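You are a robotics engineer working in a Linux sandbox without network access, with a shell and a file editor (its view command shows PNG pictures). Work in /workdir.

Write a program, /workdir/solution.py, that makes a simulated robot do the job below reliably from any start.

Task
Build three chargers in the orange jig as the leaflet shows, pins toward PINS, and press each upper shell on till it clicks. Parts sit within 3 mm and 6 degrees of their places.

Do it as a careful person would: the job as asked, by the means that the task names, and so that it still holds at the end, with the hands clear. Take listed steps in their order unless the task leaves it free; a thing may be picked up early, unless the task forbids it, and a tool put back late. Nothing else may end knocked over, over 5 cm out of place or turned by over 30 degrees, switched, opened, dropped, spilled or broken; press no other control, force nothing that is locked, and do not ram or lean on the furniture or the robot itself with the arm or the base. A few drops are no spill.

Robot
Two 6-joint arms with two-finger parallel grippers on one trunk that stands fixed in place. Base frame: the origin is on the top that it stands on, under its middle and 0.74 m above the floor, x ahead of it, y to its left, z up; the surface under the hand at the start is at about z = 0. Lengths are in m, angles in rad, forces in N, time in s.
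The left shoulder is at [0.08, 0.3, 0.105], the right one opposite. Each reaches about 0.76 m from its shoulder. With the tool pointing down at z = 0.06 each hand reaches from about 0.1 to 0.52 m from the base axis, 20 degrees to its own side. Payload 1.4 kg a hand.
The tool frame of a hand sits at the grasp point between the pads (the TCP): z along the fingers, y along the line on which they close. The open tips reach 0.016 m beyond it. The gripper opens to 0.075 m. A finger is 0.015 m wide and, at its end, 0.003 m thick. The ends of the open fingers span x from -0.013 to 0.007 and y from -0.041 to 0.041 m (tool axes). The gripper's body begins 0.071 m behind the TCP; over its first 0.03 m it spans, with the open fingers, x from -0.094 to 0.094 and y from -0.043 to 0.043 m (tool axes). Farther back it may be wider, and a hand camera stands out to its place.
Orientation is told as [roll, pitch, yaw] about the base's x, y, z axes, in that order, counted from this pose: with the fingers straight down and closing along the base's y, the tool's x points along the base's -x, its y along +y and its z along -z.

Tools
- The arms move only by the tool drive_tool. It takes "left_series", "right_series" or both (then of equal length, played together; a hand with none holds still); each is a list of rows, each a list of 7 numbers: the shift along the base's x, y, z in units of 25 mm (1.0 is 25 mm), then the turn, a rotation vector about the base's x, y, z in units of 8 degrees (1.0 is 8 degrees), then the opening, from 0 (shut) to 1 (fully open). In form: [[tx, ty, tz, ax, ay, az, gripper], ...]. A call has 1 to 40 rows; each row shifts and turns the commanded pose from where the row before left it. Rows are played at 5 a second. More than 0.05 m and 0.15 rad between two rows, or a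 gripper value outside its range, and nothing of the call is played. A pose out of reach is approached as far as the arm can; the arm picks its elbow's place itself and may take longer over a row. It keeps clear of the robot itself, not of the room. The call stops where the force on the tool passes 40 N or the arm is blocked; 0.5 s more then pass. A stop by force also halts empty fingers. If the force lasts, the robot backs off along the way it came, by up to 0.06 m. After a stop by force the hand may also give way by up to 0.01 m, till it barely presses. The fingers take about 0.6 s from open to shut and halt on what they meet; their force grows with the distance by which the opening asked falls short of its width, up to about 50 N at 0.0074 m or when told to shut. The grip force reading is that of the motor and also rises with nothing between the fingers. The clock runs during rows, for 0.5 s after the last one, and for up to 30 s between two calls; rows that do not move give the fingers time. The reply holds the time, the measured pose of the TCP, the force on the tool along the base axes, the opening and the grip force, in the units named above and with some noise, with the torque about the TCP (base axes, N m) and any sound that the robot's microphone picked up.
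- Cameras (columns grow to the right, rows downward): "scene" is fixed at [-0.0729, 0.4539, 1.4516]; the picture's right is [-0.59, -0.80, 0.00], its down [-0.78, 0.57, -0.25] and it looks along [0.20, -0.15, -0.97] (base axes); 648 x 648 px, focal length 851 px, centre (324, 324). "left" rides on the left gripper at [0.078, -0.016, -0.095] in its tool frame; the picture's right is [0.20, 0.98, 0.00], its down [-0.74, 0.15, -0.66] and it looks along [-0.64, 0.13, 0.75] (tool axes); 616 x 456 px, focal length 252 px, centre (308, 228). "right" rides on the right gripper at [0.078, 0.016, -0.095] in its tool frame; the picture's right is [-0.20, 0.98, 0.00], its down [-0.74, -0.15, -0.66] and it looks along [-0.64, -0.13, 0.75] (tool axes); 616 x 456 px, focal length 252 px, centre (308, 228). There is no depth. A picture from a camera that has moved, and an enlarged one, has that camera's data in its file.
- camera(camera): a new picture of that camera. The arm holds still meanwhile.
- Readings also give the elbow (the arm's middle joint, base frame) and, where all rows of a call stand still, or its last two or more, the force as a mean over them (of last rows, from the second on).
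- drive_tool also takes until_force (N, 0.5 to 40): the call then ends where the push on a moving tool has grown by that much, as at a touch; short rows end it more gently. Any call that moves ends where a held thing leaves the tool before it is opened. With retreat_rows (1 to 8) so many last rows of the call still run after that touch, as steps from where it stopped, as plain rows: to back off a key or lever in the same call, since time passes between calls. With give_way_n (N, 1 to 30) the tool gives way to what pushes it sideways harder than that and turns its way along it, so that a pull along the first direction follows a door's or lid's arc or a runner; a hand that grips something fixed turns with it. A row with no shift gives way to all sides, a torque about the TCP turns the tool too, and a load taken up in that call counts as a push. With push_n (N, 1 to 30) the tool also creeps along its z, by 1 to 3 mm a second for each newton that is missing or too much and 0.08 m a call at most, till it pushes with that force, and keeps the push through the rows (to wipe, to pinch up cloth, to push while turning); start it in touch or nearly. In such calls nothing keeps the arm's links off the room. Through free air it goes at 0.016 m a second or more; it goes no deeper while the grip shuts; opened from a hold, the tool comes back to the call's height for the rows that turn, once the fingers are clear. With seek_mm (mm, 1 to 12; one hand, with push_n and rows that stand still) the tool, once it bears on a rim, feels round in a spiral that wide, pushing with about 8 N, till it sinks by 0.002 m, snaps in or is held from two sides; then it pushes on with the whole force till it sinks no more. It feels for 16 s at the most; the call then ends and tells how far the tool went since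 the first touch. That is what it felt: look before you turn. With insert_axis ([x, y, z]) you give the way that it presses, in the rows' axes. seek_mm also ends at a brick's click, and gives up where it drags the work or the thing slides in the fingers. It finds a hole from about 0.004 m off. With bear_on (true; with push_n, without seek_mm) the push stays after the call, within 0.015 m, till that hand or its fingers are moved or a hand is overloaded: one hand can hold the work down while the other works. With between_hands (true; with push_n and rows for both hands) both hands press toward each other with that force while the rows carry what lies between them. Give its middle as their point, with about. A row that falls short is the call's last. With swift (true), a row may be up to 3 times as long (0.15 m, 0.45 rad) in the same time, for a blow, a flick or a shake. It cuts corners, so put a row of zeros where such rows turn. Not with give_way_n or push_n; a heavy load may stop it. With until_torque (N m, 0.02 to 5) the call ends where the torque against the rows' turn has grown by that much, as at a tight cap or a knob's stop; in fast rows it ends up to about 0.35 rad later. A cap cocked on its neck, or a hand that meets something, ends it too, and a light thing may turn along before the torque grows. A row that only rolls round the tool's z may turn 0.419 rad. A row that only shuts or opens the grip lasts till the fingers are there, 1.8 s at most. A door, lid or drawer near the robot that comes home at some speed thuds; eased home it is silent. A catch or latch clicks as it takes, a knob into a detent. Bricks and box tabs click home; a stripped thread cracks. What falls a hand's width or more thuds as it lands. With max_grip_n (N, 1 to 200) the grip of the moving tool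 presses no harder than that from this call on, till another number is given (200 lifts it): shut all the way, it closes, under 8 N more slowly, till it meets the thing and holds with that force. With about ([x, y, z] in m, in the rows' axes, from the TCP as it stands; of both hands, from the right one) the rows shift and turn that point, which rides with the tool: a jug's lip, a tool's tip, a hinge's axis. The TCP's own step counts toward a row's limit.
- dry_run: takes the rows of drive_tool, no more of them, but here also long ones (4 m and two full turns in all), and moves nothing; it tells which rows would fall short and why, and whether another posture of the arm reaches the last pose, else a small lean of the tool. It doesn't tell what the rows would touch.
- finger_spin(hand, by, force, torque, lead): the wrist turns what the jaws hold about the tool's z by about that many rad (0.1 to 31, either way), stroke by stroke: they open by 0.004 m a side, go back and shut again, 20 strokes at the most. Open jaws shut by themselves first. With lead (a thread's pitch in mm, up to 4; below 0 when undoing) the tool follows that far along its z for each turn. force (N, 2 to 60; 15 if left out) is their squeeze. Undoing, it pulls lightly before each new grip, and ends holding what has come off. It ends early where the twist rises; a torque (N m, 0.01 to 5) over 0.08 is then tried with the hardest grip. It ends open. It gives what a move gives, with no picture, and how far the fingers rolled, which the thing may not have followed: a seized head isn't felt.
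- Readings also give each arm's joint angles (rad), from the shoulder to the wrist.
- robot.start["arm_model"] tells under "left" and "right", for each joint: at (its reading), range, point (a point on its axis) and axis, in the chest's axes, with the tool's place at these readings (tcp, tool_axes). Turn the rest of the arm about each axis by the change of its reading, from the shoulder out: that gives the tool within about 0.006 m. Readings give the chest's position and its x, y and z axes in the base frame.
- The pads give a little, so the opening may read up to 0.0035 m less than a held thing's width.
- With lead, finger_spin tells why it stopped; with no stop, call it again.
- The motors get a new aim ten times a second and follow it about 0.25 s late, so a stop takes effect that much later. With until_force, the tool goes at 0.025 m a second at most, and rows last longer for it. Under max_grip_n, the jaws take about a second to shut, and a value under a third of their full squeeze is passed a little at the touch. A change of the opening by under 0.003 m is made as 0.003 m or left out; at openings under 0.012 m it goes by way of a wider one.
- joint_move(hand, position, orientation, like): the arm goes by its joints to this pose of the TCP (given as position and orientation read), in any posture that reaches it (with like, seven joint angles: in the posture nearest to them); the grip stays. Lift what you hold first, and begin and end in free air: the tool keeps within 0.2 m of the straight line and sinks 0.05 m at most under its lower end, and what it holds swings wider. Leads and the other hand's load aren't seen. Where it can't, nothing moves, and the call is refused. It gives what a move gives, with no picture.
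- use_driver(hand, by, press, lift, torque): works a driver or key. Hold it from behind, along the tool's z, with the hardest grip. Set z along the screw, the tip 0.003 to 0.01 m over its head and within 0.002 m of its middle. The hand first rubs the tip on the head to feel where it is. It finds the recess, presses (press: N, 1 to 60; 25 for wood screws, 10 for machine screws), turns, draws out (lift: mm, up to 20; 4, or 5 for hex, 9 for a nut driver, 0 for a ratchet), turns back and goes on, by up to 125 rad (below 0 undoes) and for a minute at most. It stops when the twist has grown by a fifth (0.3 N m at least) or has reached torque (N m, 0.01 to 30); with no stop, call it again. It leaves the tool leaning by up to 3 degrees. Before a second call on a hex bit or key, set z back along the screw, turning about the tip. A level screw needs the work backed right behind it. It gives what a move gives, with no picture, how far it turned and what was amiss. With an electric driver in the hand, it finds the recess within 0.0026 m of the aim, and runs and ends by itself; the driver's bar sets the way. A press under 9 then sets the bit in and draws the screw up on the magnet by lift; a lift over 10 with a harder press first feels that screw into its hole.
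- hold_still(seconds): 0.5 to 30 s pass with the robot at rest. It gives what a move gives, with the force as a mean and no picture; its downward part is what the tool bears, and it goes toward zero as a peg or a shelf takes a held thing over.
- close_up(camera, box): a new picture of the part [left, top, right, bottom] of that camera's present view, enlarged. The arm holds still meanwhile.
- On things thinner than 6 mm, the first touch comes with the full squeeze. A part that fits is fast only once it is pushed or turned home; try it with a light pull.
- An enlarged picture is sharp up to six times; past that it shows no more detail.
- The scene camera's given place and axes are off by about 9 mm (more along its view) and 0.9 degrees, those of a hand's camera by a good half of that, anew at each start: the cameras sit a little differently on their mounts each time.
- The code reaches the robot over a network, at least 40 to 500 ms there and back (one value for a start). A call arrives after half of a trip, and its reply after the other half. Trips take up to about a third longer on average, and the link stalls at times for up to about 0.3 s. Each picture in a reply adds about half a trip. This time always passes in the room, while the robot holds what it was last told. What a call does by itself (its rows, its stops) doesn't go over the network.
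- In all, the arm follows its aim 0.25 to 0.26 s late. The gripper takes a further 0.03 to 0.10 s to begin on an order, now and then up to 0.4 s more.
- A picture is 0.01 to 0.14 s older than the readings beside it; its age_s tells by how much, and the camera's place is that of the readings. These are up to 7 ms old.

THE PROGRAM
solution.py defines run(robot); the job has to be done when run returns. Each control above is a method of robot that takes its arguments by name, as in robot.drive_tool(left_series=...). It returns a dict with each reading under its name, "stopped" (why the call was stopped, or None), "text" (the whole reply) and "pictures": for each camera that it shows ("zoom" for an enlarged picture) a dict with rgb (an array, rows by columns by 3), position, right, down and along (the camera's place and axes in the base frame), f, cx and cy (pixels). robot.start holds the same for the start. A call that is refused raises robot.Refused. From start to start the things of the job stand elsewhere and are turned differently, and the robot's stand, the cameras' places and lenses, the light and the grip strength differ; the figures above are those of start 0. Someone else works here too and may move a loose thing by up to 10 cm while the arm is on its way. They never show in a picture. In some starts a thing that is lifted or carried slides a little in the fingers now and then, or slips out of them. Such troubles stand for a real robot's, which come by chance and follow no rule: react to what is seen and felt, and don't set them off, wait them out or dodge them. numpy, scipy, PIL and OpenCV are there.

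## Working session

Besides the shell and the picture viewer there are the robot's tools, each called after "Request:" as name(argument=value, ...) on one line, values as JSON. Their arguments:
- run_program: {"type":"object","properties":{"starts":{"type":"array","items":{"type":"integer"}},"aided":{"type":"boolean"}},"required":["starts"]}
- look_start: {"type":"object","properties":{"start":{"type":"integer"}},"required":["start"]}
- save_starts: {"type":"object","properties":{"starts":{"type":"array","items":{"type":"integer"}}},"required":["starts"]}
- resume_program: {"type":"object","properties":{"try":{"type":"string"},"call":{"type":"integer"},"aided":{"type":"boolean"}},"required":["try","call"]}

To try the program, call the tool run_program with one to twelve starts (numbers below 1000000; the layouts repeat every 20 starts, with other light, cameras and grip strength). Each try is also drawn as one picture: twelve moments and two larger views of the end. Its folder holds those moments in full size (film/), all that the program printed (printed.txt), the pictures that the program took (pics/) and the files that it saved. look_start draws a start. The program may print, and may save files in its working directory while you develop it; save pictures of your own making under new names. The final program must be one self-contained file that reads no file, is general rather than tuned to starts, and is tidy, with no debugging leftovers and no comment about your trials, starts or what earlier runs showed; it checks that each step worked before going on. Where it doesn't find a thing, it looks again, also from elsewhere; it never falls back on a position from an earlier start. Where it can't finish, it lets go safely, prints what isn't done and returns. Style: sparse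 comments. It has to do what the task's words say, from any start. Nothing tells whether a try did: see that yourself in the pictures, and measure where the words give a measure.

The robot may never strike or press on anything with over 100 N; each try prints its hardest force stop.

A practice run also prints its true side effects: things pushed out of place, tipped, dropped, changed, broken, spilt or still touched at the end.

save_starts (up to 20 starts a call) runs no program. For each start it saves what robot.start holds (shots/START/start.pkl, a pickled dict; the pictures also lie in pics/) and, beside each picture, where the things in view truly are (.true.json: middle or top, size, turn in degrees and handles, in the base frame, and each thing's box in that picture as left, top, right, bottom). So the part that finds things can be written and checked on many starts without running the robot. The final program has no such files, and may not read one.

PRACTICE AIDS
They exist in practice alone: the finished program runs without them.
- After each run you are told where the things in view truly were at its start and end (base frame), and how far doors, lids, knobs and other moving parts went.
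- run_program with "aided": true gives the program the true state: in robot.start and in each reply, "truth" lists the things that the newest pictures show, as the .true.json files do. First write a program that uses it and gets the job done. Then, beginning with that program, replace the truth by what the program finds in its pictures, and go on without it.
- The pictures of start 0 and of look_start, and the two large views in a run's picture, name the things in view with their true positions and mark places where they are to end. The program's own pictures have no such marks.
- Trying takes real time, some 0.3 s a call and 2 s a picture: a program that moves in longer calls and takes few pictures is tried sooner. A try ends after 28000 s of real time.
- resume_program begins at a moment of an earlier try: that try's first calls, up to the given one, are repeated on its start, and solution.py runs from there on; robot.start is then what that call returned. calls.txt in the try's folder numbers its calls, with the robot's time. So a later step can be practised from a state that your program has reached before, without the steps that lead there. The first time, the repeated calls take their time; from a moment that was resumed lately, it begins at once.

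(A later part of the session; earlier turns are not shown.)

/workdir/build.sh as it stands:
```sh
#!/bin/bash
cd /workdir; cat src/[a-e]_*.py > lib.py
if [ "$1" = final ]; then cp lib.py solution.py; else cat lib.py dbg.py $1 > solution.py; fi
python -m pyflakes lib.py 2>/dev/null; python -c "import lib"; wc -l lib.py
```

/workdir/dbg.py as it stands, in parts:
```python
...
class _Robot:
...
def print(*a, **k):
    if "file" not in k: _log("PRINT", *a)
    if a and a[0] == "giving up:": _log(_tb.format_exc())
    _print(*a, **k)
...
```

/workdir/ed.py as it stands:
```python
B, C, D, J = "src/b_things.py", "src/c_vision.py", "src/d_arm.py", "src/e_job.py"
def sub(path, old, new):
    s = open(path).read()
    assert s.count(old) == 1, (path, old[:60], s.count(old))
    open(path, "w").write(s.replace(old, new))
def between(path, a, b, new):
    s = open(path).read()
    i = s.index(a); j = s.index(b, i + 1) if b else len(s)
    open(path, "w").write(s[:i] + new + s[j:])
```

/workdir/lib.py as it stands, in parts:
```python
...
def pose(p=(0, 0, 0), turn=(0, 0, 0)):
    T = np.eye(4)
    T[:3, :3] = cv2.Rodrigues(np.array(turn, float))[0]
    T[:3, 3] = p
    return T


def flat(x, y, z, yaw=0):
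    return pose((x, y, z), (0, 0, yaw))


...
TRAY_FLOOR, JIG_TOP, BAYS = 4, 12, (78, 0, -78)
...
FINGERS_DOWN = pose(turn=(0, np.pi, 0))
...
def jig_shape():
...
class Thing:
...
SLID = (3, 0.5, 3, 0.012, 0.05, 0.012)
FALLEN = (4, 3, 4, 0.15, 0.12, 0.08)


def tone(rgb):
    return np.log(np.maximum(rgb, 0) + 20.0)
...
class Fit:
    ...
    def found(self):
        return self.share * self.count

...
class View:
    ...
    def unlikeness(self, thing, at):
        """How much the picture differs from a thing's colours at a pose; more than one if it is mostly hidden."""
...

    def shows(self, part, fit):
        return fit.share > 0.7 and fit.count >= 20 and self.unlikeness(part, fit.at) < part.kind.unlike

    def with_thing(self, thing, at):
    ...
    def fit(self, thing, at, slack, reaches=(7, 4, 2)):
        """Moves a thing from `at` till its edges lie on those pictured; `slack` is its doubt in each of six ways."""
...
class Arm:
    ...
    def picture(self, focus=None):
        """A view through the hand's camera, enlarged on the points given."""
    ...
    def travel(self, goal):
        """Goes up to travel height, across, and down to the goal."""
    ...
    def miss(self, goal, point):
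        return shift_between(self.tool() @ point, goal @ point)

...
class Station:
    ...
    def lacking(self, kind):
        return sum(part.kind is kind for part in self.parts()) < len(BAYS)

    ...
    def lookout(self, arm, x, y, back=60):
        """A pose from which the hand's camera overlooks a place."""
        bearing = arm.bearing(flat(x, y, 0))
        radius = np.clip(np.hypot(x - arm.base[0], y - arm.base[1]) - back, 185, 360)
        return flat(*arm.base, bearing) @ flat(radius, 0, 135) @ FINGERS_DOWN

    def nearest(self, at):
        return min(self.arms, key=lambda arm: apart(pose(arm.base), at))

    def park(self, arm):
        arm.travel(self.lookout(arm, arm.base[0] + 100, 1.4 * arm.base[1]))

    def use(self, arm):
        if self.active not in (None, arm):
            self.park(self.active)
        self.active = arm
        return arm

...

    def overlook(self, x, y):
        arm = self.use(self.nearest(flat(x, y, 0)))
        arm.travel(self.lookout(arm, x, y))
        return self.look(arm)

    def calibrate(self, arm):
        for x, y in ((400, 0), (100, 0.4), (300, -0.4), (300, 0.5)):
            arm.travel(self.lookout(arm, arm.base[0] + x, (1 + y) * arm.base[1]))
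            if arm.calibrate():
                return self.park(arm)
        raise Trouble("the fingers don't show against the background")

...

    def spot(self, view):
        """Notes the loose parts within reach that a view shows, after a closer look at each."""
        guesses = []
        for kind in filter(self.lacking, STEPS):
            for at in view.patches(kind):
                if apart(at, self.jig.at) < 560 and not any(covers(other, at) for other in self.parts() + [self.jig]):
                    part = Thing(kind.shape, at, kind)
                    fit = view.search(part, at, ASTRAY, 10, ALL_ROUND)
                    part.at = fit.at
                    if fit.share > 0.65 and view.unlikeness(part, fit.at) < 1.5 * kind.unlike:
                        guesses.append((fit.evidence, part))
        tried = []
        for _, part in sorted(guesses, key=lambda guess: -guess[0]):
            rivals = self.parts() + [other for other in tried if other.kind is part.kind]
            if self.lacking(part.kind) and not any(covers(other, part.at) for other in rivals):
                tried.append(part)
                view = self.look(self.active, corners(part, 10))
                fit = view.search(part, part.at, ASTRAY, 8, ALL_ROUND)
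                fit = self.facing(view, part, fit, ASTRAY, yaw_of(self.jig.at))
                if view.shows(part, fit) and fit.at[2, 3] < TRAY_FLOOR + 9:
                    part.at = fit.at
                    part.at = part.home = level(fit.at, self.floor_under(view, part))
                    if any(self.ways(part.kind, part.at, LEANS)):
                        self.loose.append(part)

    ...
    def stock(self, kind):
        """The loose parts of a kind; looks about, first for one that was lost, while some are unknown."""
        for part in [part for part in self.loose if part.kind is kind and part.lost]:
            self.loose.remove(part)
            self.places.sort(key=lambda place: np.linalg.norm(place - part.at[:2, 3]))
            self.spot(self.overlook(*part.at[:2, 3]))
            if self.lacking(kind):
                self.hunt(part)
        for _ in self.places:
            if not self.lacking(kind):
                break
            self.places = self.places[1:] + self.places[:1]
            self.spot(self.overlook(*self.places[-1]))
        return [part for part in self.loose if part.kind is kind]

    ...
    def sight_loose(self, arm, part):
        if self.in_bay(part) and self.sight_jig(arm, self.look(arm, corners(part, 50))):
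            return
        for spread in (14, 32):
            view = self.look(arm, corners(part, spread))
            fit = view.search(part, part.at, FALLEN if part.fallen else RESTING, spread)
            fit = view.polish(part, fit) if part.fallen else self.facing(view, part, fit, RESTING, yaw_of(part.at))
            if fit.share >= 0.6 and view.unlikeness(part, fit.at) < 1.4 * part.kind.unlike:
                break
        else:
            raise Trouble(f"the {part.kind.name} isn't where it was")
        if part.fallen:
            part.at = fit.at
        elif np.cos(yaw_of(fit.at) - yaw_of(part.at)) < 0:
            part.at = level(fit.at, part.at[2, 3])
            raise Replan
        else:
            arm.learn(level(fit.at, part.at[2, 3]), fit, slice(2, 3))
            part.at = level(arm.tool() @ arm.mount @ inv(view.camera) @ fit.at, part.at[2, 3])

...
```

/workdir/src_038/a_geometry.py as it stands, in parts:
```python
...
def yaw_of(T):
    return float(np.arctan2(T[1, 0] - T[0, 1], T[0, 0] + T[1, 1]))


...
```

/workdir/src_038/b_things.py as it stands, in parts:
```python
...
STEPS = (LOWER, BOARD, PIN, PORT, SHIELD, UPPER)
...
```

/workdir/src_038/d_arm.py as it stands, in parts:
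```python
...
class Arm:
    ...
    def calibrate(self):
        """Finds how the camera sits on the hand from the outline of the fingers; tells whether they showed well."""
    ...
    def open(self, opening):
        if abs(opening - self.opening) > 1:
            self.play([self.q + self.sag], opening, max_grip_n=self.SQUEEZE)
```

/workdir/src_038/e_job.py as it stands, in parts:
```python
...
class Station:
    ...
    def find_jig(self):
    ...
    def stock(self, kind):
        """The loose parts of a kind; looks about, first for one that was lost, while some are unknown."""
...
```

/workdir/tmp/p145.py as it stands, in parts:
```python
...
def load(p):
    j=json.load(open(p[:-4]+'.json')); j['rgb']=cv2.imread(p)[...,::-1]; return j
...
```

```bash
cd /workdir && PYTHONPATH=. python - <<'E'
from ed import *
sub(C, """FALLEN = (4, 3, 4, 0.15, 0.12, 0.08)
""", """FALLEN = (4, 3, 4, 0.15, 0.12, 0.08)
# How many times more unlike its colours a part may look where there is other reason to expect it.
LENIENCY = 1.4
""")
sub(C, """    def shows(self, part, fit):
        return fit.share > 0.7 and fit.count >= 20 and self.unlikeness(part, fit.at) < part.kind.unlike
""", """    def shows(self, part, fit, lenient=False):
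        limit = part.kind.unlike * (LENIENCY if lenient or fit.evidence > 60 else 1)
        return fit.share > 0.7 and fit.count >= 20 and self.unlikeness(part, fit.at) < limit
""")
sub(J, "< 1.4 * part.kind.unlike", "< LENIENCY * part.kind.unlike")
between(J, '        """A pose from which the hand\'s camera overlooks a place."""', "    def nearest(self, at):",
'''        """A pose from which the hand's camera overlooks a place; near the arm's base the hand tips inward for that."""
        bearing = arm.bearing(flat(x, y, 0))
        radius = np.clip(np.hypot(x - arm.base[0], y - arm.base[1]) - back, 155, 360)
        return flat(*arm.base, bearing) @ pose((radius, 0, 135), (0, max(0, 185 - radius) / 200, 0)) @ FINGERS_DOWN

''')
sub(J, "arm.base[0] + 100, 1.4 * arm.base[1]))", "arm.base[0] + 160, 1.63 * arm.base[1]))")
sub(J, "(100, 0.4), (300, -0.4)", "(160, 0.63), (300, -0.4)")
sub(J, "def spot(self, view):", "def spot(self, view, lenient=False):")
sub(J, "if view.shows(part, fit) and fit.at[2, 3] < TRAY_FLOOR + 9:", "if view.shows(part, fit, lenient) and fit.at[2, 3] < TRAY_FLOOR + 9:")
sub(J, """            self.places.sort(key=lambda place: np.linalg.norm(place - part.at[:2, 3]))
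            self.spot(self.overlook(*part.at[:2, 3]))
""", """            self.places.append(part.at[:2, 3])
            self.spot(self.overlook(*self.places[-1]))
""")
sub(J, """        for _ in self.places:
            if not self.lacking(kind):
                break
            self.places = self.places[1:] + self.places[:1]
            self.spot(self.overlook(*self.places[-1]))
""", """        for lenient, back in [(False, 60)] * len(self.places) + [(True, 95)] * len(self.places):
            if not self.lacking(kind):
                break
            self.places = self.places[1:] + self.places[:1]
            self.spot(self.overlook(*self.places[-1], back), lenient)
""")
sub(J, """    def overlook(self, x, y):
        arm = self.use(self.nearest(flat(x, y, 0)))
        arm.travel(self.lookout(arm, x, y))
""", """    def overlook(self, x, y, back=60):
        arm = self.use(self.nearest(flat(x, y, 0)))
        arm.travel(self.lookout(arm, x, y, back))
""")
E
diff -r src_038 src; grep -n "spot" dbg.py; ./build.sh
cat > tmp/probe_look.py <<'E'

def run(robot):
    st = Station(robot); st.jig = Thing(jig_shape(), flat(305, -50, 12))
    for a in st.arms:
        st.park(a)
        for b in (-1.3, -0.9, -0.4, 0, 0.5, 1.0, 1.4):
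            b *= np.sign(a.base[1])
            T = st.lookout(a, a.base[0] + 150 * np.cos(b), a.base[1] + 150 * np.sin(b))
            try: a.travel(T)
            except Trouble as t: print(t)
            print(a.name, b, np.round(a.miss(T, np.eye(4)) * [1, 1, 1, 1e3, 1e3, 1e3]), "body" in a.reply["text"], "reach" in a.reply["text"])
            if b == 0: a.picture()
        st.park(a)
E
cat lib.py tmp/probe_look.py > solution.py
```

```text
diff -r src_038/c_vision.py src/c_vision.py
8a9,10
> # How many times more unlike its colours a part may look where there is other reason to expect it.
> LENIENCY = 1.4
106,107c108,110
<     def shows(self, part, fit):
<         return fit.share > 0.7 and fit.count >= 20 and self.unlikeness(part, fit.at) < part.kind.unlike
---
>     def shows(self, part, fit, lenient=False):
>         limit = part.kind.unlike * (LENIENCY if lenient or fit.evidence > 60 else 1)
>         return fit.share > 0.7 and fit.count >= 20 and self.unlikeness(part, fit.at) < limit
diff -r src_038/e_job.py src/e_job.py
70c70
<         """A pose from which the hand's camera overlooks a place."""
---
>         """A pose from which the hand's camera overlooks a place; near the arm's base the hand tips inward for that."""
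72,73c72,73
<         radius = np.clip(np.hypot(x - arm.base[0], y - arm.base[1]) - back, 185, 360)
<         return flat(*arm.base, bearing) @ flat(radius, 0, 135) @ FINGERS_DOWN
---
>         radius = np.clip(np.hypot(x - arm.base[0], y - arm.base[1]) - back, 155, 360)
>         return flat(*arm.base, bearing) @ pose((radius, 0, 135), (0, max(0, 185 - radius) / 200, 0)) @ FINGERS_DOWN
79c79
<         arm.travel(self.lookout(arm, arm.base[0] + 100, 1.4 * arm.base[1]))
---
>         arm.travel(self.lookout(arm, arm.base[0] + 160, 1.63 * arm.base[1]))
98c98
<     def overlook(self, x, y):
---
>     def overlook(self, x, y, back=60):
100c100
<         arm.travel(self.lookout(arm, x, y))
---
>         arm.travel(self.lookout(arm, x, y, back))
104c104
<         for x, y in ((400, 0), (100, 0.4), (300, -0.4), (300, 0.5)):
---
>         for x, y in ((400, 0), (160, 0.63), (300, -0.4), (300, 0.5)):
148c148
<     def spot(self, view):
---
>     def spot(self, view, lenient=False):
167c167
<                 if view.shows(part, fit) and fit.at[2, 3] < TRAY_FLOOR + 9:
---
>                 if view.shows(part, fit, lenient) and fit.at[2, 3] < TRAY_FLOOR + 9:
193,194c193,194
<             self.places.sort(key=lambda place: np.linalg.norm(place - part.at[:2, 3]))
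<             self.spot(self.overlook(*part.at[:2, 3]))
---
>             self.places.append(part.at[:2, 3])
>             self.spot(self.overlook(*self.places[-1]))
197c197
<         for _ in self.places:
---
>         for lenient, back in [(False, 60)] * len(self.places) + [(True, 95)] * len(self.places):
201c201
<             self.spot(self.overlook(*self.places[-1]))
---
>             self.spot(self.overlook(*self.places[-1], back), lenient)
254c254
<             if fit.share >= 0.6 and view.unlikeness(part, fit.at) < 1.4 * part.kind.unlike:
---
>             if fit.share >= 0.6 and view.unlikeness(part, fit.at) < LENIENCY * part.kind.unlike:
61:_wrap(Station, "spot", lambda s, r, view, *a: _log("SPOT", [(p.kind.name[:3], *p.at[:3, 3].round().astype(int).tolist()) for p in s.loose]))
1443 lib.py
```

Request:
run_program(starts=[165])

```text
start 165: the program ran to its end; ended at 47 s after 20 calls; force stops 0; side effects: none; picture: runs/040_start165/film.png
truly, at the start (base frame, m): lower shell middle [0.248, 0.189, 0.009], turned -96.0 degrees; charger board middle [0.365, 0.177, 0.013], turned -96.0 degrees; pin block middle [0.312, -0.296, 0.014], turned -86.0 degrees; port block middle [0.436, 0.17, 0.014], turned -96.0 degrees; heat shield middle [0.377, -0.291, 0.013], turned -86.0 degrees; lower shell middle [0.255, 0.264, 0.009], turned -96.0 degrees; charger board middle [0.373, 0.253, 0.013], turned -96.0 degrees; pin block middle [0.318, -0.372, 0.014], turned -86.0 degrees; port block middle [0.443, 0.246, 0.014], turned -96.0 degrees; heat shield middle [0.383, -0.367, 0.013], turned -86.0 degrees; lower shell middle [0.263, 0.34, 0.009], turned -96.0 degrees; charger board middle [0.38, 0.328, 0.013], turned -96.0 degrees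; pin block middle [0.324, -0.448, 0.014], turned -86.0 degrees; port block middle [0.451, 0.321, 0.014], turned -96.0 degrees; heat shield middle [0.389, -0.443, 0.013], turned -86.0 degrees; upper shell middle [0.208, -0.304, 0.013], turned -86.0 degrees
truly, at the end (base frame, m): lower shell middle [0.248, 0.189, 0.009], turned -96.0 degrees; charger board middle [0.365, 0.177, 0.013], turned -96.0 degrees; pin block middle [0.312, -0.296, 0.014], turned -86.0 degrees; heat shield middle [0.377, -0.291, 0.013], turned -86.0 degrees; lower shell middle [0.255, 0.264, 0.009], turned -96.0 degrees; charger board middle [0.373, 0.253, 0.013], turned -96.0 degrees; pin block middle [0.318, -0.372, 0.014], turned -86.0 degrees; port block middle [0.443, 0.246, 0.014], turned -96.0 degrees; heat shield middle [0.383, -0.367, 0.013], turned -86.0 degrees; lower shell middle [0.263, 0.34, 0.009], turned -96.0 degrees; charger board middle [0.38, 0.328, 0.013], turned -96.0 degrees; pin block middle [0.324, -0.448, 0.014], turned -86.0 degrees; port block middle [0.451, 0.321, 0.014], turned -96.0 degrees; heat shield middle [0.389, -0.443, 0.013], turned -86.0 degrees; upper shell middle [0.208, -0.304, 0.013], turned -86.0 degrees; upper shell middle [0.214, -0.38, 0.013], turned -86.0 degrees
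left -1.3 [  1.   0.   0.  -9. -10.  -8.] False False
left -0.9 [  1.  -2.   1. -10.  -2.   5.] False False
left -0.4 [-0. -1. -1.  4.  4. -2.] False False
left 0.0 [-1. -0.  1. -5. -0.  1.] False False
left 0.5 [-1. -0. -1.  1.  6.  3.] False False
left 1.0 [-0. -1. -1. -7.  1.  0.] False False
left 1.4 [ 0.  0.  1. 11. -2.  2.] False False
right 1.3 [  1.   1.   2.  16. -10.  -4.] False False
right 0.9 [-2. -2. -1. -8. 12.  5.] False False
right 0.4 [ 0. -0.  2.  5. -8.  4.] False False
right -0.0 [-0. -0. -1. -2.  9. -2.] False False
right -0.5 [  0.  -0.   1.  -0. -10.  12.] False False
right -1.0 [ 0. -2. -1.  7.  7. -3.] False False
right -1.4 [ 1. -1.  0. -5. -3. -1.] False False
```

```bash
cd /workdir && cat > tmp/probe_find.py <<'E'

def run(robot):
    robot = _Robot(robot)
    st = Station(robot); n = [0, 0]
    spot = st.spot
    def counted(view, lenient=False):
        n[lenient] += 1; spot(view, lenient)
    st.spot = counted
    for arm in st.arms: st.calibrate(arm)
    st.find_jig()
    out = []
    for kind in STEPS:
        st.stock(kind); out.append(n[0] + 100 * n[1])
    json.dump({"views": out, "parts": [(p.kind.name, *p.at[:3, 3].tolist(), yaw_of(p.at)) for p in st.loose]}, open("found.json", "w"))
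import json
E
sed -n '10,23p;73,90p' dbg.py; python - <<'E'
import json,glob
f=sorted(glob.glob('/workdir/shots/5/**/*.true.json',recursive=True)); print(f)
j=json.load(open(f[0])); print(str(j)[:400])
E
```

```text
class _Robot:
    def __init__(s, r):
        s.r, s.start, s.Refused = r, r.start, r.Refused
        _REC["start"] = {k: v for k, v in r.start.items()}
    def __getattr__(s, name):
        def call(**kw):
            rep = getattr(s.r, name)(**kw); _N[0] += 1
            rec = dict(rep); rec["pictures"] = {k: {a: b for a, b in p.items() if a != "rgb"} for k, p in rep.get("pictures", {}).items()}
            _REC["calls"].append((name, kw, rec))
            for p in rep.get("pictures", {}).values(): p["n"] = _N[0]
            ex = [l for l in rep["text"].split("\n") if l and not l.startswith(("left_", "right_", "chest", "time_s")) and "joints allow" not in l]
            if ex and name not in ("camera", "close_up", "dry_run"): _log("  TEXT", ex, rep["stopped"])
            return rep
        return call
def run(robot):
    try: _run(_Robot(robot))
    except BaseException: _log(_tb.format_exc()); raise
    finally: _pk.dump(_REC, open("rec.pkl", "wb")); _print(f"real {_time.time()-_T0:.0f} s, cpu {_time.process_time():.0f} s")
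['/workdir/shots/5/pics/000_left.true.json', '/workdir/shots/5/pics/000_right.true.json', '/workdir/shots/5/pics/000_scene.true.json']
{'time_s': 0.0, 'things': [{'name': 'lower shell', 'centre': [0.248, 0.189, 0.009], 'size': [0.046, 0.111, 0.01], 'yaw': -96.0, 'tilt': 0, 'foot_top_z': [0.004, 0.014]}, {'name': 'charger board', 'centre': [0.365, 0.177, 0.013], 'size': [0.04, 0.076, 0.018], 'yaw': -96.0, 'tilt': 0, 'foot_top_z': [0.004, 0.022], 'box': [115, 0, 184, 125]}, {'name': 'pin block', 'centre': [0.312, -0.296, 0.014], 's
```

```bash
cd /workdir && cat lib.py dbg.py tmp/probe_find.py > solution.py && cat > tmp/found.py <<'E'
import sys,json,glob,numpy as np
for d in sorted(glob.glob(f'runs/{sys.argv[1]}_start*')):
    s=int(d.split('start')[1])
    try: F=json.load(open(d+'/found.json'))
    except OSError: print(s,'no file'); continue
    T={(t['name'].replace('charger ',''),)+tuple(t['centre']):t for f in glob.glob(f'shots/{s%20}/pics/*.true.json') for t in json.load(open(f))['things']}
    odd=[]
    for name,x,y,z,yaw in F['parts']:
        c=[(np.hypot(k[1]*1e3-x,k[2]*1e3-y),t['yaw']) for k,t in T.items() if k[0]==name]
        dist,ty=min(c) if c else (999,0)
        dy=(np.degrees(yaw)-ty-90+180)%360-180
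        if (dist>12 or abs(dy)>6) and not (len(c)<3 and 65<dist<165): odd.append((name,round(x),round(y),round(z),round(dist),round(dy)))
    print(s,F['views'],len(F['parts']),odd)
E
```

```text
(no output)
```

Request:
run_program(starts=[165,145,185,205,192,212,187,190,193,199,181,196])

```text
start 165: the program ran to its end; ended at 113 s after 89 calls; force stops 0; side effects: none; picture: runs/041_start165/film.png
truly, at the start (base frame, m): lower shell middle [0.248, 0.189, 0.009], turned -96.0 degrees; charger board middle [0.365, 0.177, 0.013], turned -96.0 degrees; pin block middle [0.312, -0.296, 0.014], turned -86.0 degrees; port block middle [0.436, 0.17, 0.014], turned -96.0 degrees; heat shield middle [0.377, -0.291, 0.013], turned -86.0 degrees; lower shell middle [0.255, 0.264, 0.009], turned -96.0 degrees; charger board middle [0.373, 0.253, 0.013], turned -96.0 degrees; pin block middle [0.318, -0.372, 0.014], turned -86.0 degrees; port block middle [0.443, 0.246, 0.014], turned -96.0 degrees; heat shield middle [0.383, -0.367, 0.013], turned -86.0 degrees; lower shell middle [0.263, 0.34, 0.009], turned -96.0 degrees; charger board middle [0.38, 0.328, 0.013], turned -96.0 degrees; pin block middle [0.324, -0.448, 0.014], turned -86.0 degrees; port block middle [0.451, 0.321, 0.014], turned -96.0 degrees; heat shield middle [0.389, -0.443, 0.013], turned -86.0 degrees; upper shell middle [0.208, -0.304, 0.013], turned -86.0 degrees
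truly, at the end (base frame, m): lower shell middle [0.248, 0.189, 0.009], turned -96.0 degrees; charger board middle [0.365, 0.177, 0.013], turned -96.0 degrees; pin block middle [0.312, -0.296, 0.014], turned -86.0 degrees; port block middle [0.436, 0.17, 0.014], turned -96.0 degrees; heat shield middle [0.377, -0.291, 0.013], turned -86.0 degrees; lower shell middle [0.255, 0.264, 0.009], turned -96.0 degrees; charger board middle [0.373, 0.253, 0.013], turned -96.0 degrees; pin block middle [0.318, -0.372, 0.014], turned -86.0 degrees; port block middle [0.443, 0.246, 0.014], turned -96.0 degrees; heat shield middle [0.383, -0.367, 0.013], turned -86.0 degrees; lower shell middle [0.263, 0.34, 0.009], turned -96.0 degrees; charger board middle [0.38, 0.328, 0.013], turned -96.0 degrees; pin block middle [0.324, -0.448, 0.014], turned -86.0 degrees; port block middle [0.451, 0.321, 0.014], turned -96.0 degrees; heat shield middle [0.389, -0.443, 0.013], turned -86.0 degrees; upper shell middle [0.208, -0.304, 0.013], turned -86.0 degrees

start 145: the program ran to its end; ended at 115 s after 91 calls; force stops 0; side effects: none; picture: runs/041_start145/film.png
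truly, at the start (base frame, m): lower shell middle [0.248, 0.189, 0.009], turned -96.0 degrees; charger board middle [0.365, 0.177, 0.013], turned -96.0 degrees; pin block middle [0.312, -0.296, 0.014], turned -86.0 degrees; port block middle [0.436, 0.17, 0.014], turned -96.0 degrees; heat shield middle [0.377, -0.291, 0.013], turned -86.0 degrees; lower shell middle [0.255, 0.264, 0.009], turned -96.0 degrees; charger board middle [0.373, 0.253, 0.013], turned -96.0 degrees; pin block middle [0.318, -0.372, 0.014], turned -86.0 degrees; port block middle [0.443, 0.246, 0.014], turned -96.0 degrees; heat shield middle [0.383, -0.367, 0.013], turned -86.0 degrees; lower shell middle [0.263, 0.34, 0.009], turned -96.0 degrees; charger board middle [0.38, 0.328, 0.013], turned -96.0 degrees; pin block middle [0.324, -0.448, 0.014], turned -86.0 degrees; port block middle [0.451, 0.321, 0.014], turned -96.0 degrees; heat shield middle [0.389, -0.443, 0.013], turned -86.0 degrees; upper shell middle [0.208, -0.304, 0.013], turned -86.0 degrees
truly, at the end (base frame, m): lower shell middle [0.248, 0.189, 0.009], turned -96.0 degrees; charger board middle [0.365, 0.177, 0.013], turned -96.0 degrees; pin block middle [0.312, -0.296, 0.014], turned -86.0 degrees; port block middle [0.436, 0.17, 0.014], turned -96.0 degrees; heat shield middle [0.377, -0.291, 0.013], turned -86.0 degrees; lower shell middle [0.255, 0.264, 0.009], turned -96.0 degrees; charger board middle [0.373, 0.253, 0.013], turned -96.0 degrees; pin block middle [0.318, -0.372, 0.014], turned -86.0 degrees; port block middle [0.443, 0.246, 0.014], turned -96.0 degrees; heat shield middle [0.383, -0.367, 0.013], turned -86.0 degrees; lower shell middle [0.263, 0.34, 0.009], turned -96.0 degrees; charger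 board middle [0.38, 0.328, 0.013], turned -96.0 degrees; pin block middle [0.324, -0.448, 0.014], turned -86.0 degrees; port block middle [0.451, 0.321, 0.014], turned -96.0 degrees; heat shield middle [0.389, -0.443, 0.013], turned -86.0 degrees; upper shell middle [0.208, -0.304, 0.013], turned -86.0 degrees

start 185: the program ran to its end; ended at 93 s after 68 calls; force stops 0; side effects: none; picture: runs/041_start185/film.png
truly, at the start (base frame, m): lower shell middle [0.248, 0.189, 0.009], turned -96.0 degrees; charger board middle [0.365, 0.177, 0.013], turned -96.0 degrees; pin block middle [0.312, -0.296, 0.014], turned -86.0 degrees; port block middle [0.436, 0.17, 0.014], turned -96.0 degrees; heat shield middle [0.377, -0.291, 0.013], turned -86.0 degrees; lower shell middle [0.255, 0.264, 0.009], turned -96.0 degrees; charger board middle [0.373, 0.253, 0.013], turned -96.0 degrees; pin block middle [0.318, -0.372, 0.014], turned -86.0 degrees; port block middle [0.443, 0.246, 0.014], turned -96.0 degrees; heat shield middle [0.383, -0.367, 0.013], turned -86.0 degrees; lower shell middle [0.263, 0.34, 0.009], turned -96.0 degrees; charger board middle [0.38, 0.328, 0.013], turned -96.0 degrees; pin block middle [0.324, -0.448, 0.014], turned -86.0 degrees; port block middle [0.451, 0.321, 0.014], turned -96.0 degrees; heat shield middle [0.389, -0.443, 0.013], turned -86.0 degrees; upper shell middle [0.208, -0.304, 0.013], turned -86.0 degrees
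truly, at the end (base frame, m): lower shell middle [0.248, 0.189, 0.009], turned -96.0 degrees; charger board middle [0.365, 0.177, 0.013], turned -96.0 degrees; pin block middle [0.312, -0.296, 0.014], turned -86.0 degrees; port block middle [0.436, 0.17, 0.014], turned -96.0 degrees; heat shield middle [0.377, -0.291, 0.013], turned -86.0 degrees; lower shell middle [0.255, 0.264, 0.009], turned -96.0 degrees; charger board middle [0.373, 0.253, 0.013], turned -96.0 degrees; pin block middle [0.318, -0.372, 0.014], turned -86.0 degrees; port block middle [0.443, 0.246, 0.014], turned -96.0 degrees; heat shield middle [0.383, -0.367, 0.013], turned -86.0 degrees; lower shell middle [0.263, 0.34, 0.009], turned -96.0 degrees; charger board middle [0.38, 0.328, 0.013], turned -96.0 degrees; pin block middle [0.324, -0.448, 0.014], turned -86.0 degrees; port block middle [0.451, 0.321, 0.014], turned -96.0 degrees; heat shield middle [0.389, -0.443, 0.013], turned -86.0 degrees; upper shell middle [0.208, -0.304, 0.013], turned -86.0 degrees

start 205: the program crashed; ended at 15 s after 8 calls; force stops 0; side effects: none; picture: runs/041_start205/film.png
truly, at the start (base frame, m): lower shell middle [0.248, 0.189, 0.009], turned -96.0 degrees; charger board middle [0.365, 0.177, 0.013], turned -96.0 degrees; pin block middle [0.312, -0.296, 0.014], turned -86.0 degrees; port block middle [0.436, 0.17, 0.014], turned -96.0 degrees; heat shield middle [0.377, -0.291, 0.013], turned -86.0 degrees; lower shell middle [0.255, 0.264, 0.009], turned -96.0 degrees; charger board middle [0.373, 0.253, 0.013], turned -96.0 degrees; pin block middle [0.318, -0.372, 0.014], turned -86.0 degrees; port block middle [0.443, 0.246, 0.014], turned -96.0 degrees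; heat shield middle [0.383, -0.367, 0.013], turned -86.0 degrees; lower shell middle [0.263, 0.34, 0.009], turned -96.0 degrees; charger board middle [0.38, 0.328, 0.013], turned -96.0 degrees; pin block middle [0.324, -0.448, 0.014], turned -86.0 degrees; port block middle [0.451, 0.321, 0.014], turned -96.0 degrees; heat shield middle [0.389, -0.443, 0.013], turned -86.0 degrees; upper shell middle [0.208, -0.304, 0.013], turned -86.0 degrees
truly, at the end (base frame, m): lower shell middle [0.248, 0.189, 0.009], turned -96.0 degrees; charger board middle [0.365, 0.177, 0.013], turned -96.0 degrees; pin block middle [0.312, -0.296, 0.014], turned -86.0 degrees; port block middle [0.436, 0.17, 0.014], turned -96.0 degrees; heat shield middle [0.377, -0.291, 0.013], turned -86.0 degrees; lower shell middle [0.255, 0.264, 0.009], turned -96.0 degrees; charger board middle [0.373, 0.253, 0.013], turned -96.0 degrees; pin block middle [0.318, -0.372, 0.014], turned -86.0 degrees; port block middle [0.443, 0.246, 0.014], turned -96.0 degrees; heat shield middle [0.383, -0.367, 0.013], turned -86.0 degrees; lower shell middle [0.263, 0.34, 0.009], turned -96.0 degrees; charger board middle [0.38, 0.328, 0.013], turned -96.0 degrees; pin block middle [0.324, -0.448, 0.014], turned -86.0 degrees; port block middle [0.451, 0.321, 0.014], turned -96.0 degrees; heat shield middle [0.389, -0.443, 0.013], turned -86.0 degrees; upper shell middle [0.208, -0.304, 0.013], turned -86.0 degrees
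Traceback (most recent call last):
  File "solution.py", line 1528, in run
    for arm in st.arms: st.calibrate(arm)
                        ~~~~~~~~~~~~^^^^^
  File "solution.py", line 982, in calibrate
    raise Trouble("the fingers don't show against the background")
<run_path>.Trouble: the fingers don't show against the background

start 192: the program ran to its end; ended at 70 s after 63 calls; force stops 0; side effects: none; picture: runs/041_start192/film.png
truly, at the start (base frame, m): lower shell middle [0.301, 0.122, 0.009], turned -70.0 degrees; charger board middle [0.411, 0.163, 0.013], turned -70.0 degrees; pin block middle [0.324, -0.313, 0.014], turned -89.0 degrees; port block middle [0.478, 0.188, 0.014], turned -70.0 degrees; heat shield middle [0.389, -0.311, 0.013], turned -89.0 degrees; lower shell middle [0.274, 0.193, 0.009], turned -70.0 degrees; charger board middle [0.385, 0.234, 0.013], turned -70.0 degrees; pin block middle [0.326, -0.389, 0.014], turned -89.0 degrees; port block middle [0.451, 0.259, 0.014], turned -70.0 degrees; heat shield middle [0.391, -0.387, 0.013], turned -89.0 degrees; lower shell middle [0.248, 0.265, 0.009], turned -70.0 degrees; charger board middle [0.359, 0.306, 0.013], turned -70.0 degrees; pin block middle [0.327, -0.465, 0.014], turned -89.0 degrees; port block middle [0.425, 0.33, 0.014], turned -70.0 degrees; heat shield middle [0.393, -0.463, 0.013], turned -89.0 degrees; upper shell middle [0.22, -0.315, 0.013], turned -89.0 degrees
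truly, at the end (base frame, m): lower shell middle [0.301, 0.122, 0.009], turned -70.0 degrees; charger board middle [0.411, 0.163, 0.013], turned -70.0 degrees; pin block middle [0.324, -0.313, 0.014], turned -89.0 degrees; port block middle [0.478, 0.188, 0.014], turned -70.0 degrees; heat shield middle [0.389, -0.311, 0.013], turned -89.0 degrees; lower shell middle [0.274, 0.193, 0.009], turned -70.0 degrees; charger board middle [0.385, 0.234, 0.013], turned -70.0 degrees; pin block middle [0.326, -0.389, 0.014], turned -89.0 degrees; port block middle [0.451, 0.259, 0.014], turned -70.0 degrees; heat shield middle [0.391, -0.387, 0.013], turned -89.0 degrees; lower shell middle [0.248, 0.265, 0.009], turned -70.0 degrees; charger board middle [0.359, 0.306, 0.013], turned -70.0 degrees; pin block middle [0.327, -0.465, 0.014], turned -89.0 degrees; port block middle [0.425, 0.33, 0.014], turned -70.0 degrees; heat shield middle [0.393, -0.463, 0.013], turned -89.0 degrees; upper shell middle [0.22, -0.315, 0.013], turned -89.0 degrees

start 212: the program ran to its end; ended at 74 s after 63 calls; force stops 0; side effects: none; picture: runs/041_start212/film.png
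truly, at the start (base frame, m): lower shell middle [0.301, 0.122, 0.009], turned -70.0 degrees; charger board middle [0.411, 0.163, 0.013], turned -70.0 degrees; pin block middle [0.324, -0.313, 0.014], turned -89.0 degrees; port block middle [0.478, 0.188, 0.014], turned -70.0 degrees; heat shield middle [0.389, -0.311, 0.013], turned -89.0 degrees; lower shell middle [0.274, 0.193, 0.009], turned -70.0 degrees; charger board middle [0.385, 0.234, 0.013], turned -70.0 degrees; pin block middle [0.326, -0.389, 0.014], turned -89.0 degrees; port block middle [0.451, 0.259, 0.014], turned -70.0 degrees; heat shield middle [0.391, -0.387, 0.013], turned -89.0 degrees; lower shell middle [0.248, 0.265, 0.009], turned -70.0 degrees; charger board middle [0.359, 0.306, 0.013], turned -70.0 degrees; pin block middle [0.327, -0.465, 0.014], turned -89.0 degrees; port block middle [0.425, 0.33, 0.014], turned -70.0 degrees; heat shield middle [0.393, -0.463, 0.013], turned -89.0 degrees; upper shell middle [0.22, -0.315, 0.013], turned -89.0 degrees
truly, at the end (base frame, m): lower shell middle [0.301, 0.122, 0.009], turned -70.0 degrees; charger board middle [0.411, 0.163, 0.013], turned -70.0 degrees; pin block middle [0.324, -0.313, 0.014], turned -89.0 degrees; port block middle [0.478, 0.188, 0.014], turned -70.0 degrees; heat shield middle [0.389, -0.311, 0.013], turned -89.0 degrees; lower shell middle [0.274, 0.193, 0.009], turned -70.0 degrees; charger board middle [0.385, 0.234, 0.013], turned -70.0 degrees; pin block middle [0.326, -0.389, 0.014], turned -89.0 degrees; port block middle [0.451, 0.259, 0.014], turned -70.0 degrees; heat shield middle [0.391, -0.387, 0.013], turned -89.0 degrees; lower shell middle [0.248, 0.265, 0.009], turned -70.0 degrees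; charger board middle [0.359, 0.306, 0.013], turned -70.0 degrees; pin block middle [0.327, -0.465, 0.014], turned -89.0 degrees; port block middle [0.425, 0.33, 0.014], turned -70.0 degrees; heat shield middle [0.393, -0.463, 0.013], turned -89.0 degrees; upper shell middle [0.22, -0.315, 0.013], turned -89.0 degrees

start 187: the program ran to its end; ended at 132 s after 80 calls; force stops 0; side effects: none; picture: runs/041_start187/film.png
truly, at the start (base frame, m): lower shell middle [0.26, 0.256, 0.009], turned -72.0 degrees; charger board middle [0.372, 0.292, 0.013], turned -72.0 degrees; pin block middle [0.39, -0.158, 0.014], turned -100.0 degrees; port block middle [0.439, 0.314, 0.014], turned -72.0 degrees; heat shield middle [0.455, -0.169, 0.013], turned -100.0 degrees; lower shell middle [0.237, 0.328, 0.009], turned -72.0 degrees; charger board middle [0.349, 0.365, 0.013], turned -72.0 degrees; pin block middle [0.377, -0.233, 0.014], turned -100.0 degrees; port block middle [0.416, 0.386, 0.014], turned -72.0 degrees; heat shield middle [0.442, -0.244, 0.013], turned -100.0 degrees; lower shell middle [0.213, 0.4, 0.009], turned -72.0 degrees; charger board middle [0.325, 0.437, 0.013], turned -72.0 degrees; pin block middle [0.365, -0.308, 0.014], turned -100.0 degrees; port block middle [0.392, 0.459, 0.014], turned -72.0 degrees; heat shield middle [0.429, -0.319, 0.013], turned -100.0 degrees; upper shell middle [0.287, -0.141, 0.013], turned -100.0 degrees
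truly, at the end (base frame, m): lower shell middle [0.26, 0.256, 0.009], turned -72.0 degrees; charger board middle [0.372, 0.292, 0.013], turned -72.0 degrees; pin block middle [0.39, -0.158, 0.014], turned -100.0 degrees; port block middle [0.439, 0.314, 0.014], turned -72.0 degrees; heat shield middle [0.455, -0.169, 0.013], turned -100.0 degrees; lower shell middle [0.237, 0.328, 0.009], turned -72.0 degrees; charger board middle [0.349, 0.365, 0.013], turned -72.0 degrees; pin block middle [0.377, -0.233, 0.014], turned -100.0 degrees; port block middle [0.416, 0.386, 0.014], turned -72.0 degrees; heat shield middle [0.442, -0.244, 0.013], turned -100.0 degrees; lower shell middle [0.213, 0.4, 0.009], turned -72.0 degrees; charger board middle [0.325, 0.437, 0.013], turned -72.0 degrees; pin block middle [0.365, -0.308, 0.014], turned -100.0 degrees; port block middle [0.392, 0.459, 0.014], turned -72.0 degrees; heat shield middle [0.429, -0.319, 0.013], turned -100.0 degrees; upper shell middle [0.287, -0.141, 0.013], turned -100.0 degrees

start 190: the program ran to its end; ended at 122 s after 79 calls; force stops 0; side effects: none; picture: runs/041_start190/film.png
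truly, at the start (base frame, m): lower shell middle [0.225, 0.288, 0.009], turned -95.0 degrees; charger board middle [0.343, 0.278, 0.013], turned -95.0 degrees; pin block middle [0.395, -0.196, 0.014], turned -107.0 degrees; port block middle [0.413, 0.272, 0.014], turned -95.0 degrees; heat shield middle [0.458, -0.215, 0.013], turned -107.0 degrees; lower shell middle [0.232, 0.363, 0.009], turned -95.0 degrees; charger board middle [0.349, 0.354, 0.013], turned -95.0 degrees; pin block middle [0.374, -0.269, 0.014], turned -107.0 degrees; port block middle [0.42, 0.348, 0.014], turned -95.0 degrees; heat shield middle [0.436, -0.287, 0.013], turned -107.0 degrees; lower shell middle [0.238, 0.439, 0.009], turned -95.0 degrees; charger board middle [0.356, 0.429, 0.013], turned -95.0 degrees; pin block middle [0.352, -0.342, 0.014], turned -107.0 degrees; port block middle [0.426, 0.424, 0.014], turned -95.0 degrees; heat shield middle [0.415, -0.36, 0.013], turned -107.0 degrees; upper shell middle [0.295, -0.166, 0.013], turned -107.0 degrees
truly, at the end (base frame, m): lower shell middle [0.225, 0.288, 0.009], turned -95.0 degrees; charger board middle [0.343, 0.278, 0.013], turned -95.0 degrees; pin block middle [0.395, -0.196, 0.014], turned -107.0 degrees; port block middle [0.413, 0.272, 0.014], turned -95.0 degrees; heat shield middle [0.458, -0.215, 0.013], turned -107.0 degrees; lower shell middle [0.232, 0.363, 0.009], turned -95.0 degrees; charger board middle [0.349, 0.354, 0.013], turned -95.0 degrees; pin block middle [0.374, -0.269, 0.014], turned -107.0 degrees; port block middle [0.42, 0.348, 0.014], turned -95.0 degrees; heat shield middle [0.436, -0.287, 0.013], turned -107.0 degrees; lower shell middle [0.238, 0.439, 0.009], turned -95.0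 degrees; charger board middle [0.356, 0.429, 0.013], turned -95.0 degrees; pin block middle [0.352, -0.342, 0.014], turned -107.0 degrees; port block middle [0.426, 0.424, 0.014], turned -95.0 degrees; heat shield middle [0.415, -0.36, 0.013], turned -107.0 degrees; upper shell middle [0.295, -0.166, 0.013], turned -107.0 degrees

start 193: the program ran to its end; ended at 91 s after 64 calls; force stops 0; side effects: none; picture: runs/041_start193/film.png
truly, at the start (base frame, m): lower shell middle [0.246, 0.229, 0.009], turned -82.0 degrees; charger board middle [0.363, 0.246, 0.013], turned -82.0 degrees; pin block middle [0.318, -0.15, 0.014], turned -77.0 degrees; port block middle [0.433, 0.256, 0.014], turned -82.0 degrees; heat shield middle [0.382, -0.136, 0.013], turned -77.0 degrees; lower shell middle [0.235, 0.304, 0.009], turned -82.0 degrees; charger board middle [0.352, 0.321, 0.013], turned -82.0 degrees; pin block middle [0.335, -0.224, 0.014], turned -77.0 degrees; port block middle [0.421, 0.332, 0.014], turned -82.0 degrees; heat shield middle [0.399, -0.21, 0.013], turned -77.0 degrees; lower shell middle [0.224, 0.379, 0.009], turned -82.0 degrees; charger board middle [0.34, 0.396, 0.013], turned -82.0 degrees; pin block middle [0.352, -0.299, 0.014], turned -77.0 degrees; port block middle [0.41, 0.407, 0.014], turned -82.0 degrees; heat shield middle [0.416, -0.284, 0.013], turned -77.0 degrees; upper shell middle [0.216, -0.174, 0.013], turned -77.0 degrees
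truly, at the end (base frame, m): lower shell middle [0.246, 0.229, 0.009], turned -82.0 degrees; charger board middle [0.363, 0.246, 0.013], turned -82.0 degrees; pin block middle [0.318, -0.15, 0.014], turned -77.0 degrees; port block middle [0.433, 0.256, 0.014], turned -82.0 degrees; heat shield middle [0.382, -0.136, 0.013], turned -77.0 degrees; lower shell middle [0.235, 0.304, 0.009], turned -82.0 degrees; charger board middle [0.352, 0.321, 0.013], turned -82.0 degrees; pin block middle [0.335, -0.224, 0.014], turned -77.0 degrees; port block middle [0.421, 0.332, 0.014], turned -82.0 degrees; heat shield middle [0.399, -0.21, 0.013], turned -77.0 degrees; lower shell middle [0.224, 0.379, 0.009], turned -82.0 degrees; charger board middle [0.34, 0.396, 0.013], turned -82.0 degrees; pin block middle [0.352, -0.299, 0.014], turned -77.0 degrees; port block middle [0.41, 0.407, 0.014], turned -82.0 degrees; heat shield middle [0.416, -0.284, 0.013], turned -77.0 degrees; upper shell middle [0.216, -0.174, 0.013], turned -77.0 degrees

start 199: the program ran to its end; ended at 151 s after 79 calls; force stops 0; side effects: none; picture: runs/041_start199/film.png
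truly, at the start (base frame, m): lower shell middle [0.234, 0.225, 0.009], turned -102.0 degrees; charger board middle [0.349, 0.201, 0.013], turned -102.0 degrees; pin block middle [0.344, -0.271, 0.014], turned -76.0 degrees; port block middle [0.418, 0.187, 0.014], turned -102.0 degrees; heat shield middle [0.407, -0.254, 0.013], turned -76.0 degrees; lower shell middle [0.249, 0.3, 0.009], turned -102.0 degrees; charger board middle [0.365, 0.276, 0.013], turned -102.0 degrees; pin block middle [0.363, -0.344, 0.014], turned -76.0 degrees; port block middle [0.434, 0.261, 0.014], turned -102.0 degrees; heat shield middle [0.426, -0.328, 0.013], turned -76.0 degrees; lower shell middle [0.265, 0.374, 0.009], turned -102.0 degrees; charger board middle [0.38, 0.35, 0.013], turned -102.0 degrees; pin block middle [0.382, -0.418, 0.014], turned -76.0 degrees; port block middle [0.449, 0.335, 0.014], turned -102.0 degrees; heat shield middle [0.445, -0.402, 0.013], turned -76.0 degrees; upper shell middle [0.243, -0.297, 0.013], turned -76.0 degrees
truly, at the end (base frame, m): lower shell middle [0.234, 0.225, 0.009], turned -102.0 degrees; charger board middle [0.349, 0.201, 0.013], turned -102.0 degrees; pin block middle [0.344, -0.271, 0.014], turned -76.0 degrees; port block middle [0.418, 0.187, 0.014], turned -102.0 degrees; heat shield middle [0.407, -0.254, 0.013], turned -76.0 degrees; lower shell middle [0.249, 0.3, 0.009], turned -102.0 degrees; charger board middle [0.365, 0.276, 0.013], turned -102.0 degrees; pin block middle [0.363, -0.344, 0.014], turned -76.0 degrees; port block middle [0.434, 0.261, 0.014], turned -102.0 degrees; heat shield middle [0.426, -0.328, 0.013], turned -76.0 degrees; lower shell middle [0.265, 0.374, 0.009], turned -102.0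 degrees; charger board middle [0.38, 0.35, 0.013], turned -102.0 degrees; pin block middle [0.382, -0.418, 0.014], turned -76.0 degrees; port block middle [0.449, 0.335, 0.014], turned -102.0 degrees; heat shield middle [0.445, -0.402, 0.013], turned -76.0 degrees; upper shell middle [0.243, -0.297, 0.013], turned -76.0 degrees

start 181: the program ran to its end; ended at 89 s after 54 calls; force stops 0; side effects: none; picture: runs/041_start181/film.png
truly, at the start (base frame, m): lower shell middle [0.275, 0.479, 0.009], turned -92.0 degrees; charger board middle [0.393, 0.474, 0.013], turned -92.0 degrees; pin block middle [0.351, -0.014, 0.014], turned -113.0 degrees; port block middle [0.463, 0.471, 0.014], turned -92.0 degrees; heat shield middle [0.411, -0.039, 0.013], turned -113.0 degrees; lower shell middle [0.278, 0.555, 0.009], turned -92.0 degrees; charger board middle [0.396, 0.55, 0.013], turned -92.0 degrees; pin block middle [0.321, -0.084, 0.014], turned -113.0 degrees; port block middle [0.466, 0.547, 0.014], turned -92.0 degrees; heat shield middle [0.381, -0.109, 0.013], turned -113.0 degrees; lower shell middle [0.281, 0.631, 0.009], turned -92.0 degrees; charger board middle [0.399, 0.626, 0.013], turned -92.0 degrees; pin block middle [0.291, -0.154, 0.014], turned -113.0 degrees; port block middle [0.469, 0.623, 0.014], turned -92.0 degrees; heat shield middle [0.352, -0.179, 0.013], turned -113.0 degrees; upper shell middle [0.255, 0.027, 0.013], turned -113.0 degrees
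truly, at the end (base frame, m): lower shell middle [0.275, 0.479, 0.009], turned -92.0 degrees; charger board middle [0.393, 0.474, 0.013], turned -92.0 degrees; pin block middle [0.351, -0.014, 0.014], turned -113.0 degrees; port block middle [0.463, 0.471, 0.014], turned -92.0 degrees; heat shield middle [0.411, -0.039, 0.013], turned -113.0 degrees; lower shell middle [0.278, 0.555, 0.009], turned -92.0 degrees; charger board middle [0.396, 0.55, 0.013], turned -92.0 degrees; pin block middle [0.321, -0.084, 0.014], turned -113.0 degrees; port block middle [0.466, 0.547, 0.014], turned -92.0 degrees; heat shield middle [0.381, -0.109, 0.013], turned -113.0 degrees; lower shell middle [0.281, 0.631, 0.009], turned -92.0 degrees; charger board middle [0.399, 0.626, 0.013], turned -92.0 degrees; pin block middle [0.291, -0.154, 0.014], turned -113.0 degrees; port block middle [0.469, 0.623, 0.014], turned -92.0 degrees; heat shield middle [0.352, -0.179, 0.013], turned -113.0 degrees; upper shell middle [0.255, 0.027, 0.013], turned -113.0 degrees

start 196: the program ran to its end; ended at 102 s after 63 calls; force stops 0; side effects: none; picture: runs/041_start196/film.png
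truly, at the start (base frame, m): lower shell middle [0.248, 0.436, 0.009], turned -61.0 degrees; charger board middle [0.352, 0.493, 0.013], turned -61.0 degrees; pin block middle [0.349, 0.061, 0.014], turned -86.0 degrees; port block middle [0.414, 0.526, 0.014], turned -61.0 degrees; heat shield middle [0.414, 0.066, 0.013], turned -86.0 degrees; lower shell middle [0.212, 0.503, 0.009], turned -61.0 degrees; charger board middle [0.315, 0.559, 0.013], turned -61.0 degrees; pin block middle [0.355, -0.014, 0.014], turned -86.0 degrees; port block middle [0.377, 0.593, 0.014], turned -61.0 degrees; heat shield middle [0.42, -0.009, 0.013], turned -86.0 degrees; lower shell middle [0.175, 0.569, 0.009], turned -61.0 degrees; charger board middle [0.279, 0.626, 0.013], turned -61.0 degrees; pin block middle [0.361, -0.09, 0.014], turned -86.0 degrees; port block middle [0.341, 0.66, 0.014], turned -61.0 degrees; heat shield middle [0.426, -0.085, 0.013], turned -86.0 degrees; upper shell middle [0.245, 0.053, 0.013], turned -86.0 degrees
truly, at the end (base frame, m): lower shell middle [0.248, 0.436, 0.009], turned -61.0 degrees; charger board middle [0.352, 0.493, 0.013], turned -61.0 degrees; pin block middle [0.349, 0.061, 0.014], turned -86.0 degrees; port block middle [0.414, 0.526, 0.014], turned -61.0 degrees; heat shield middle [0.414, 0.066, 0.013], turned -86.0 degrees; lower shell middle [0.212, 0.503, 0.009], turned -61.0 degrees; charger board middle [0.315, 0.559, 0.013], turned -61.0 degrees; pin block middle [0.355, -0.014, 0.014], turned -86.0 degrees; port block middle [0.377, 0.593, 0.014], turned -61.0 degrees; heat shield middle [0.42, -0.009, 0.013], turned -86.0 degrees; lower shell middle [0.175, 0.569, 0.009], turned -61.0 degrees; charger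 board middle [0.279, 0.626, 0.013], turned -61.0 degrees; pin block middle [0.361, -0.09, 0.014], turned -86.0 degrees; port block middle [0.341, 0.66, 0.014], turned -61.0 degrees; heat shield middle [0.426, -0.085, 0.013], turned -86.0 degrees; upper shell middle [0.245, 0.053, 0.013], turned -86.0 degrees
```

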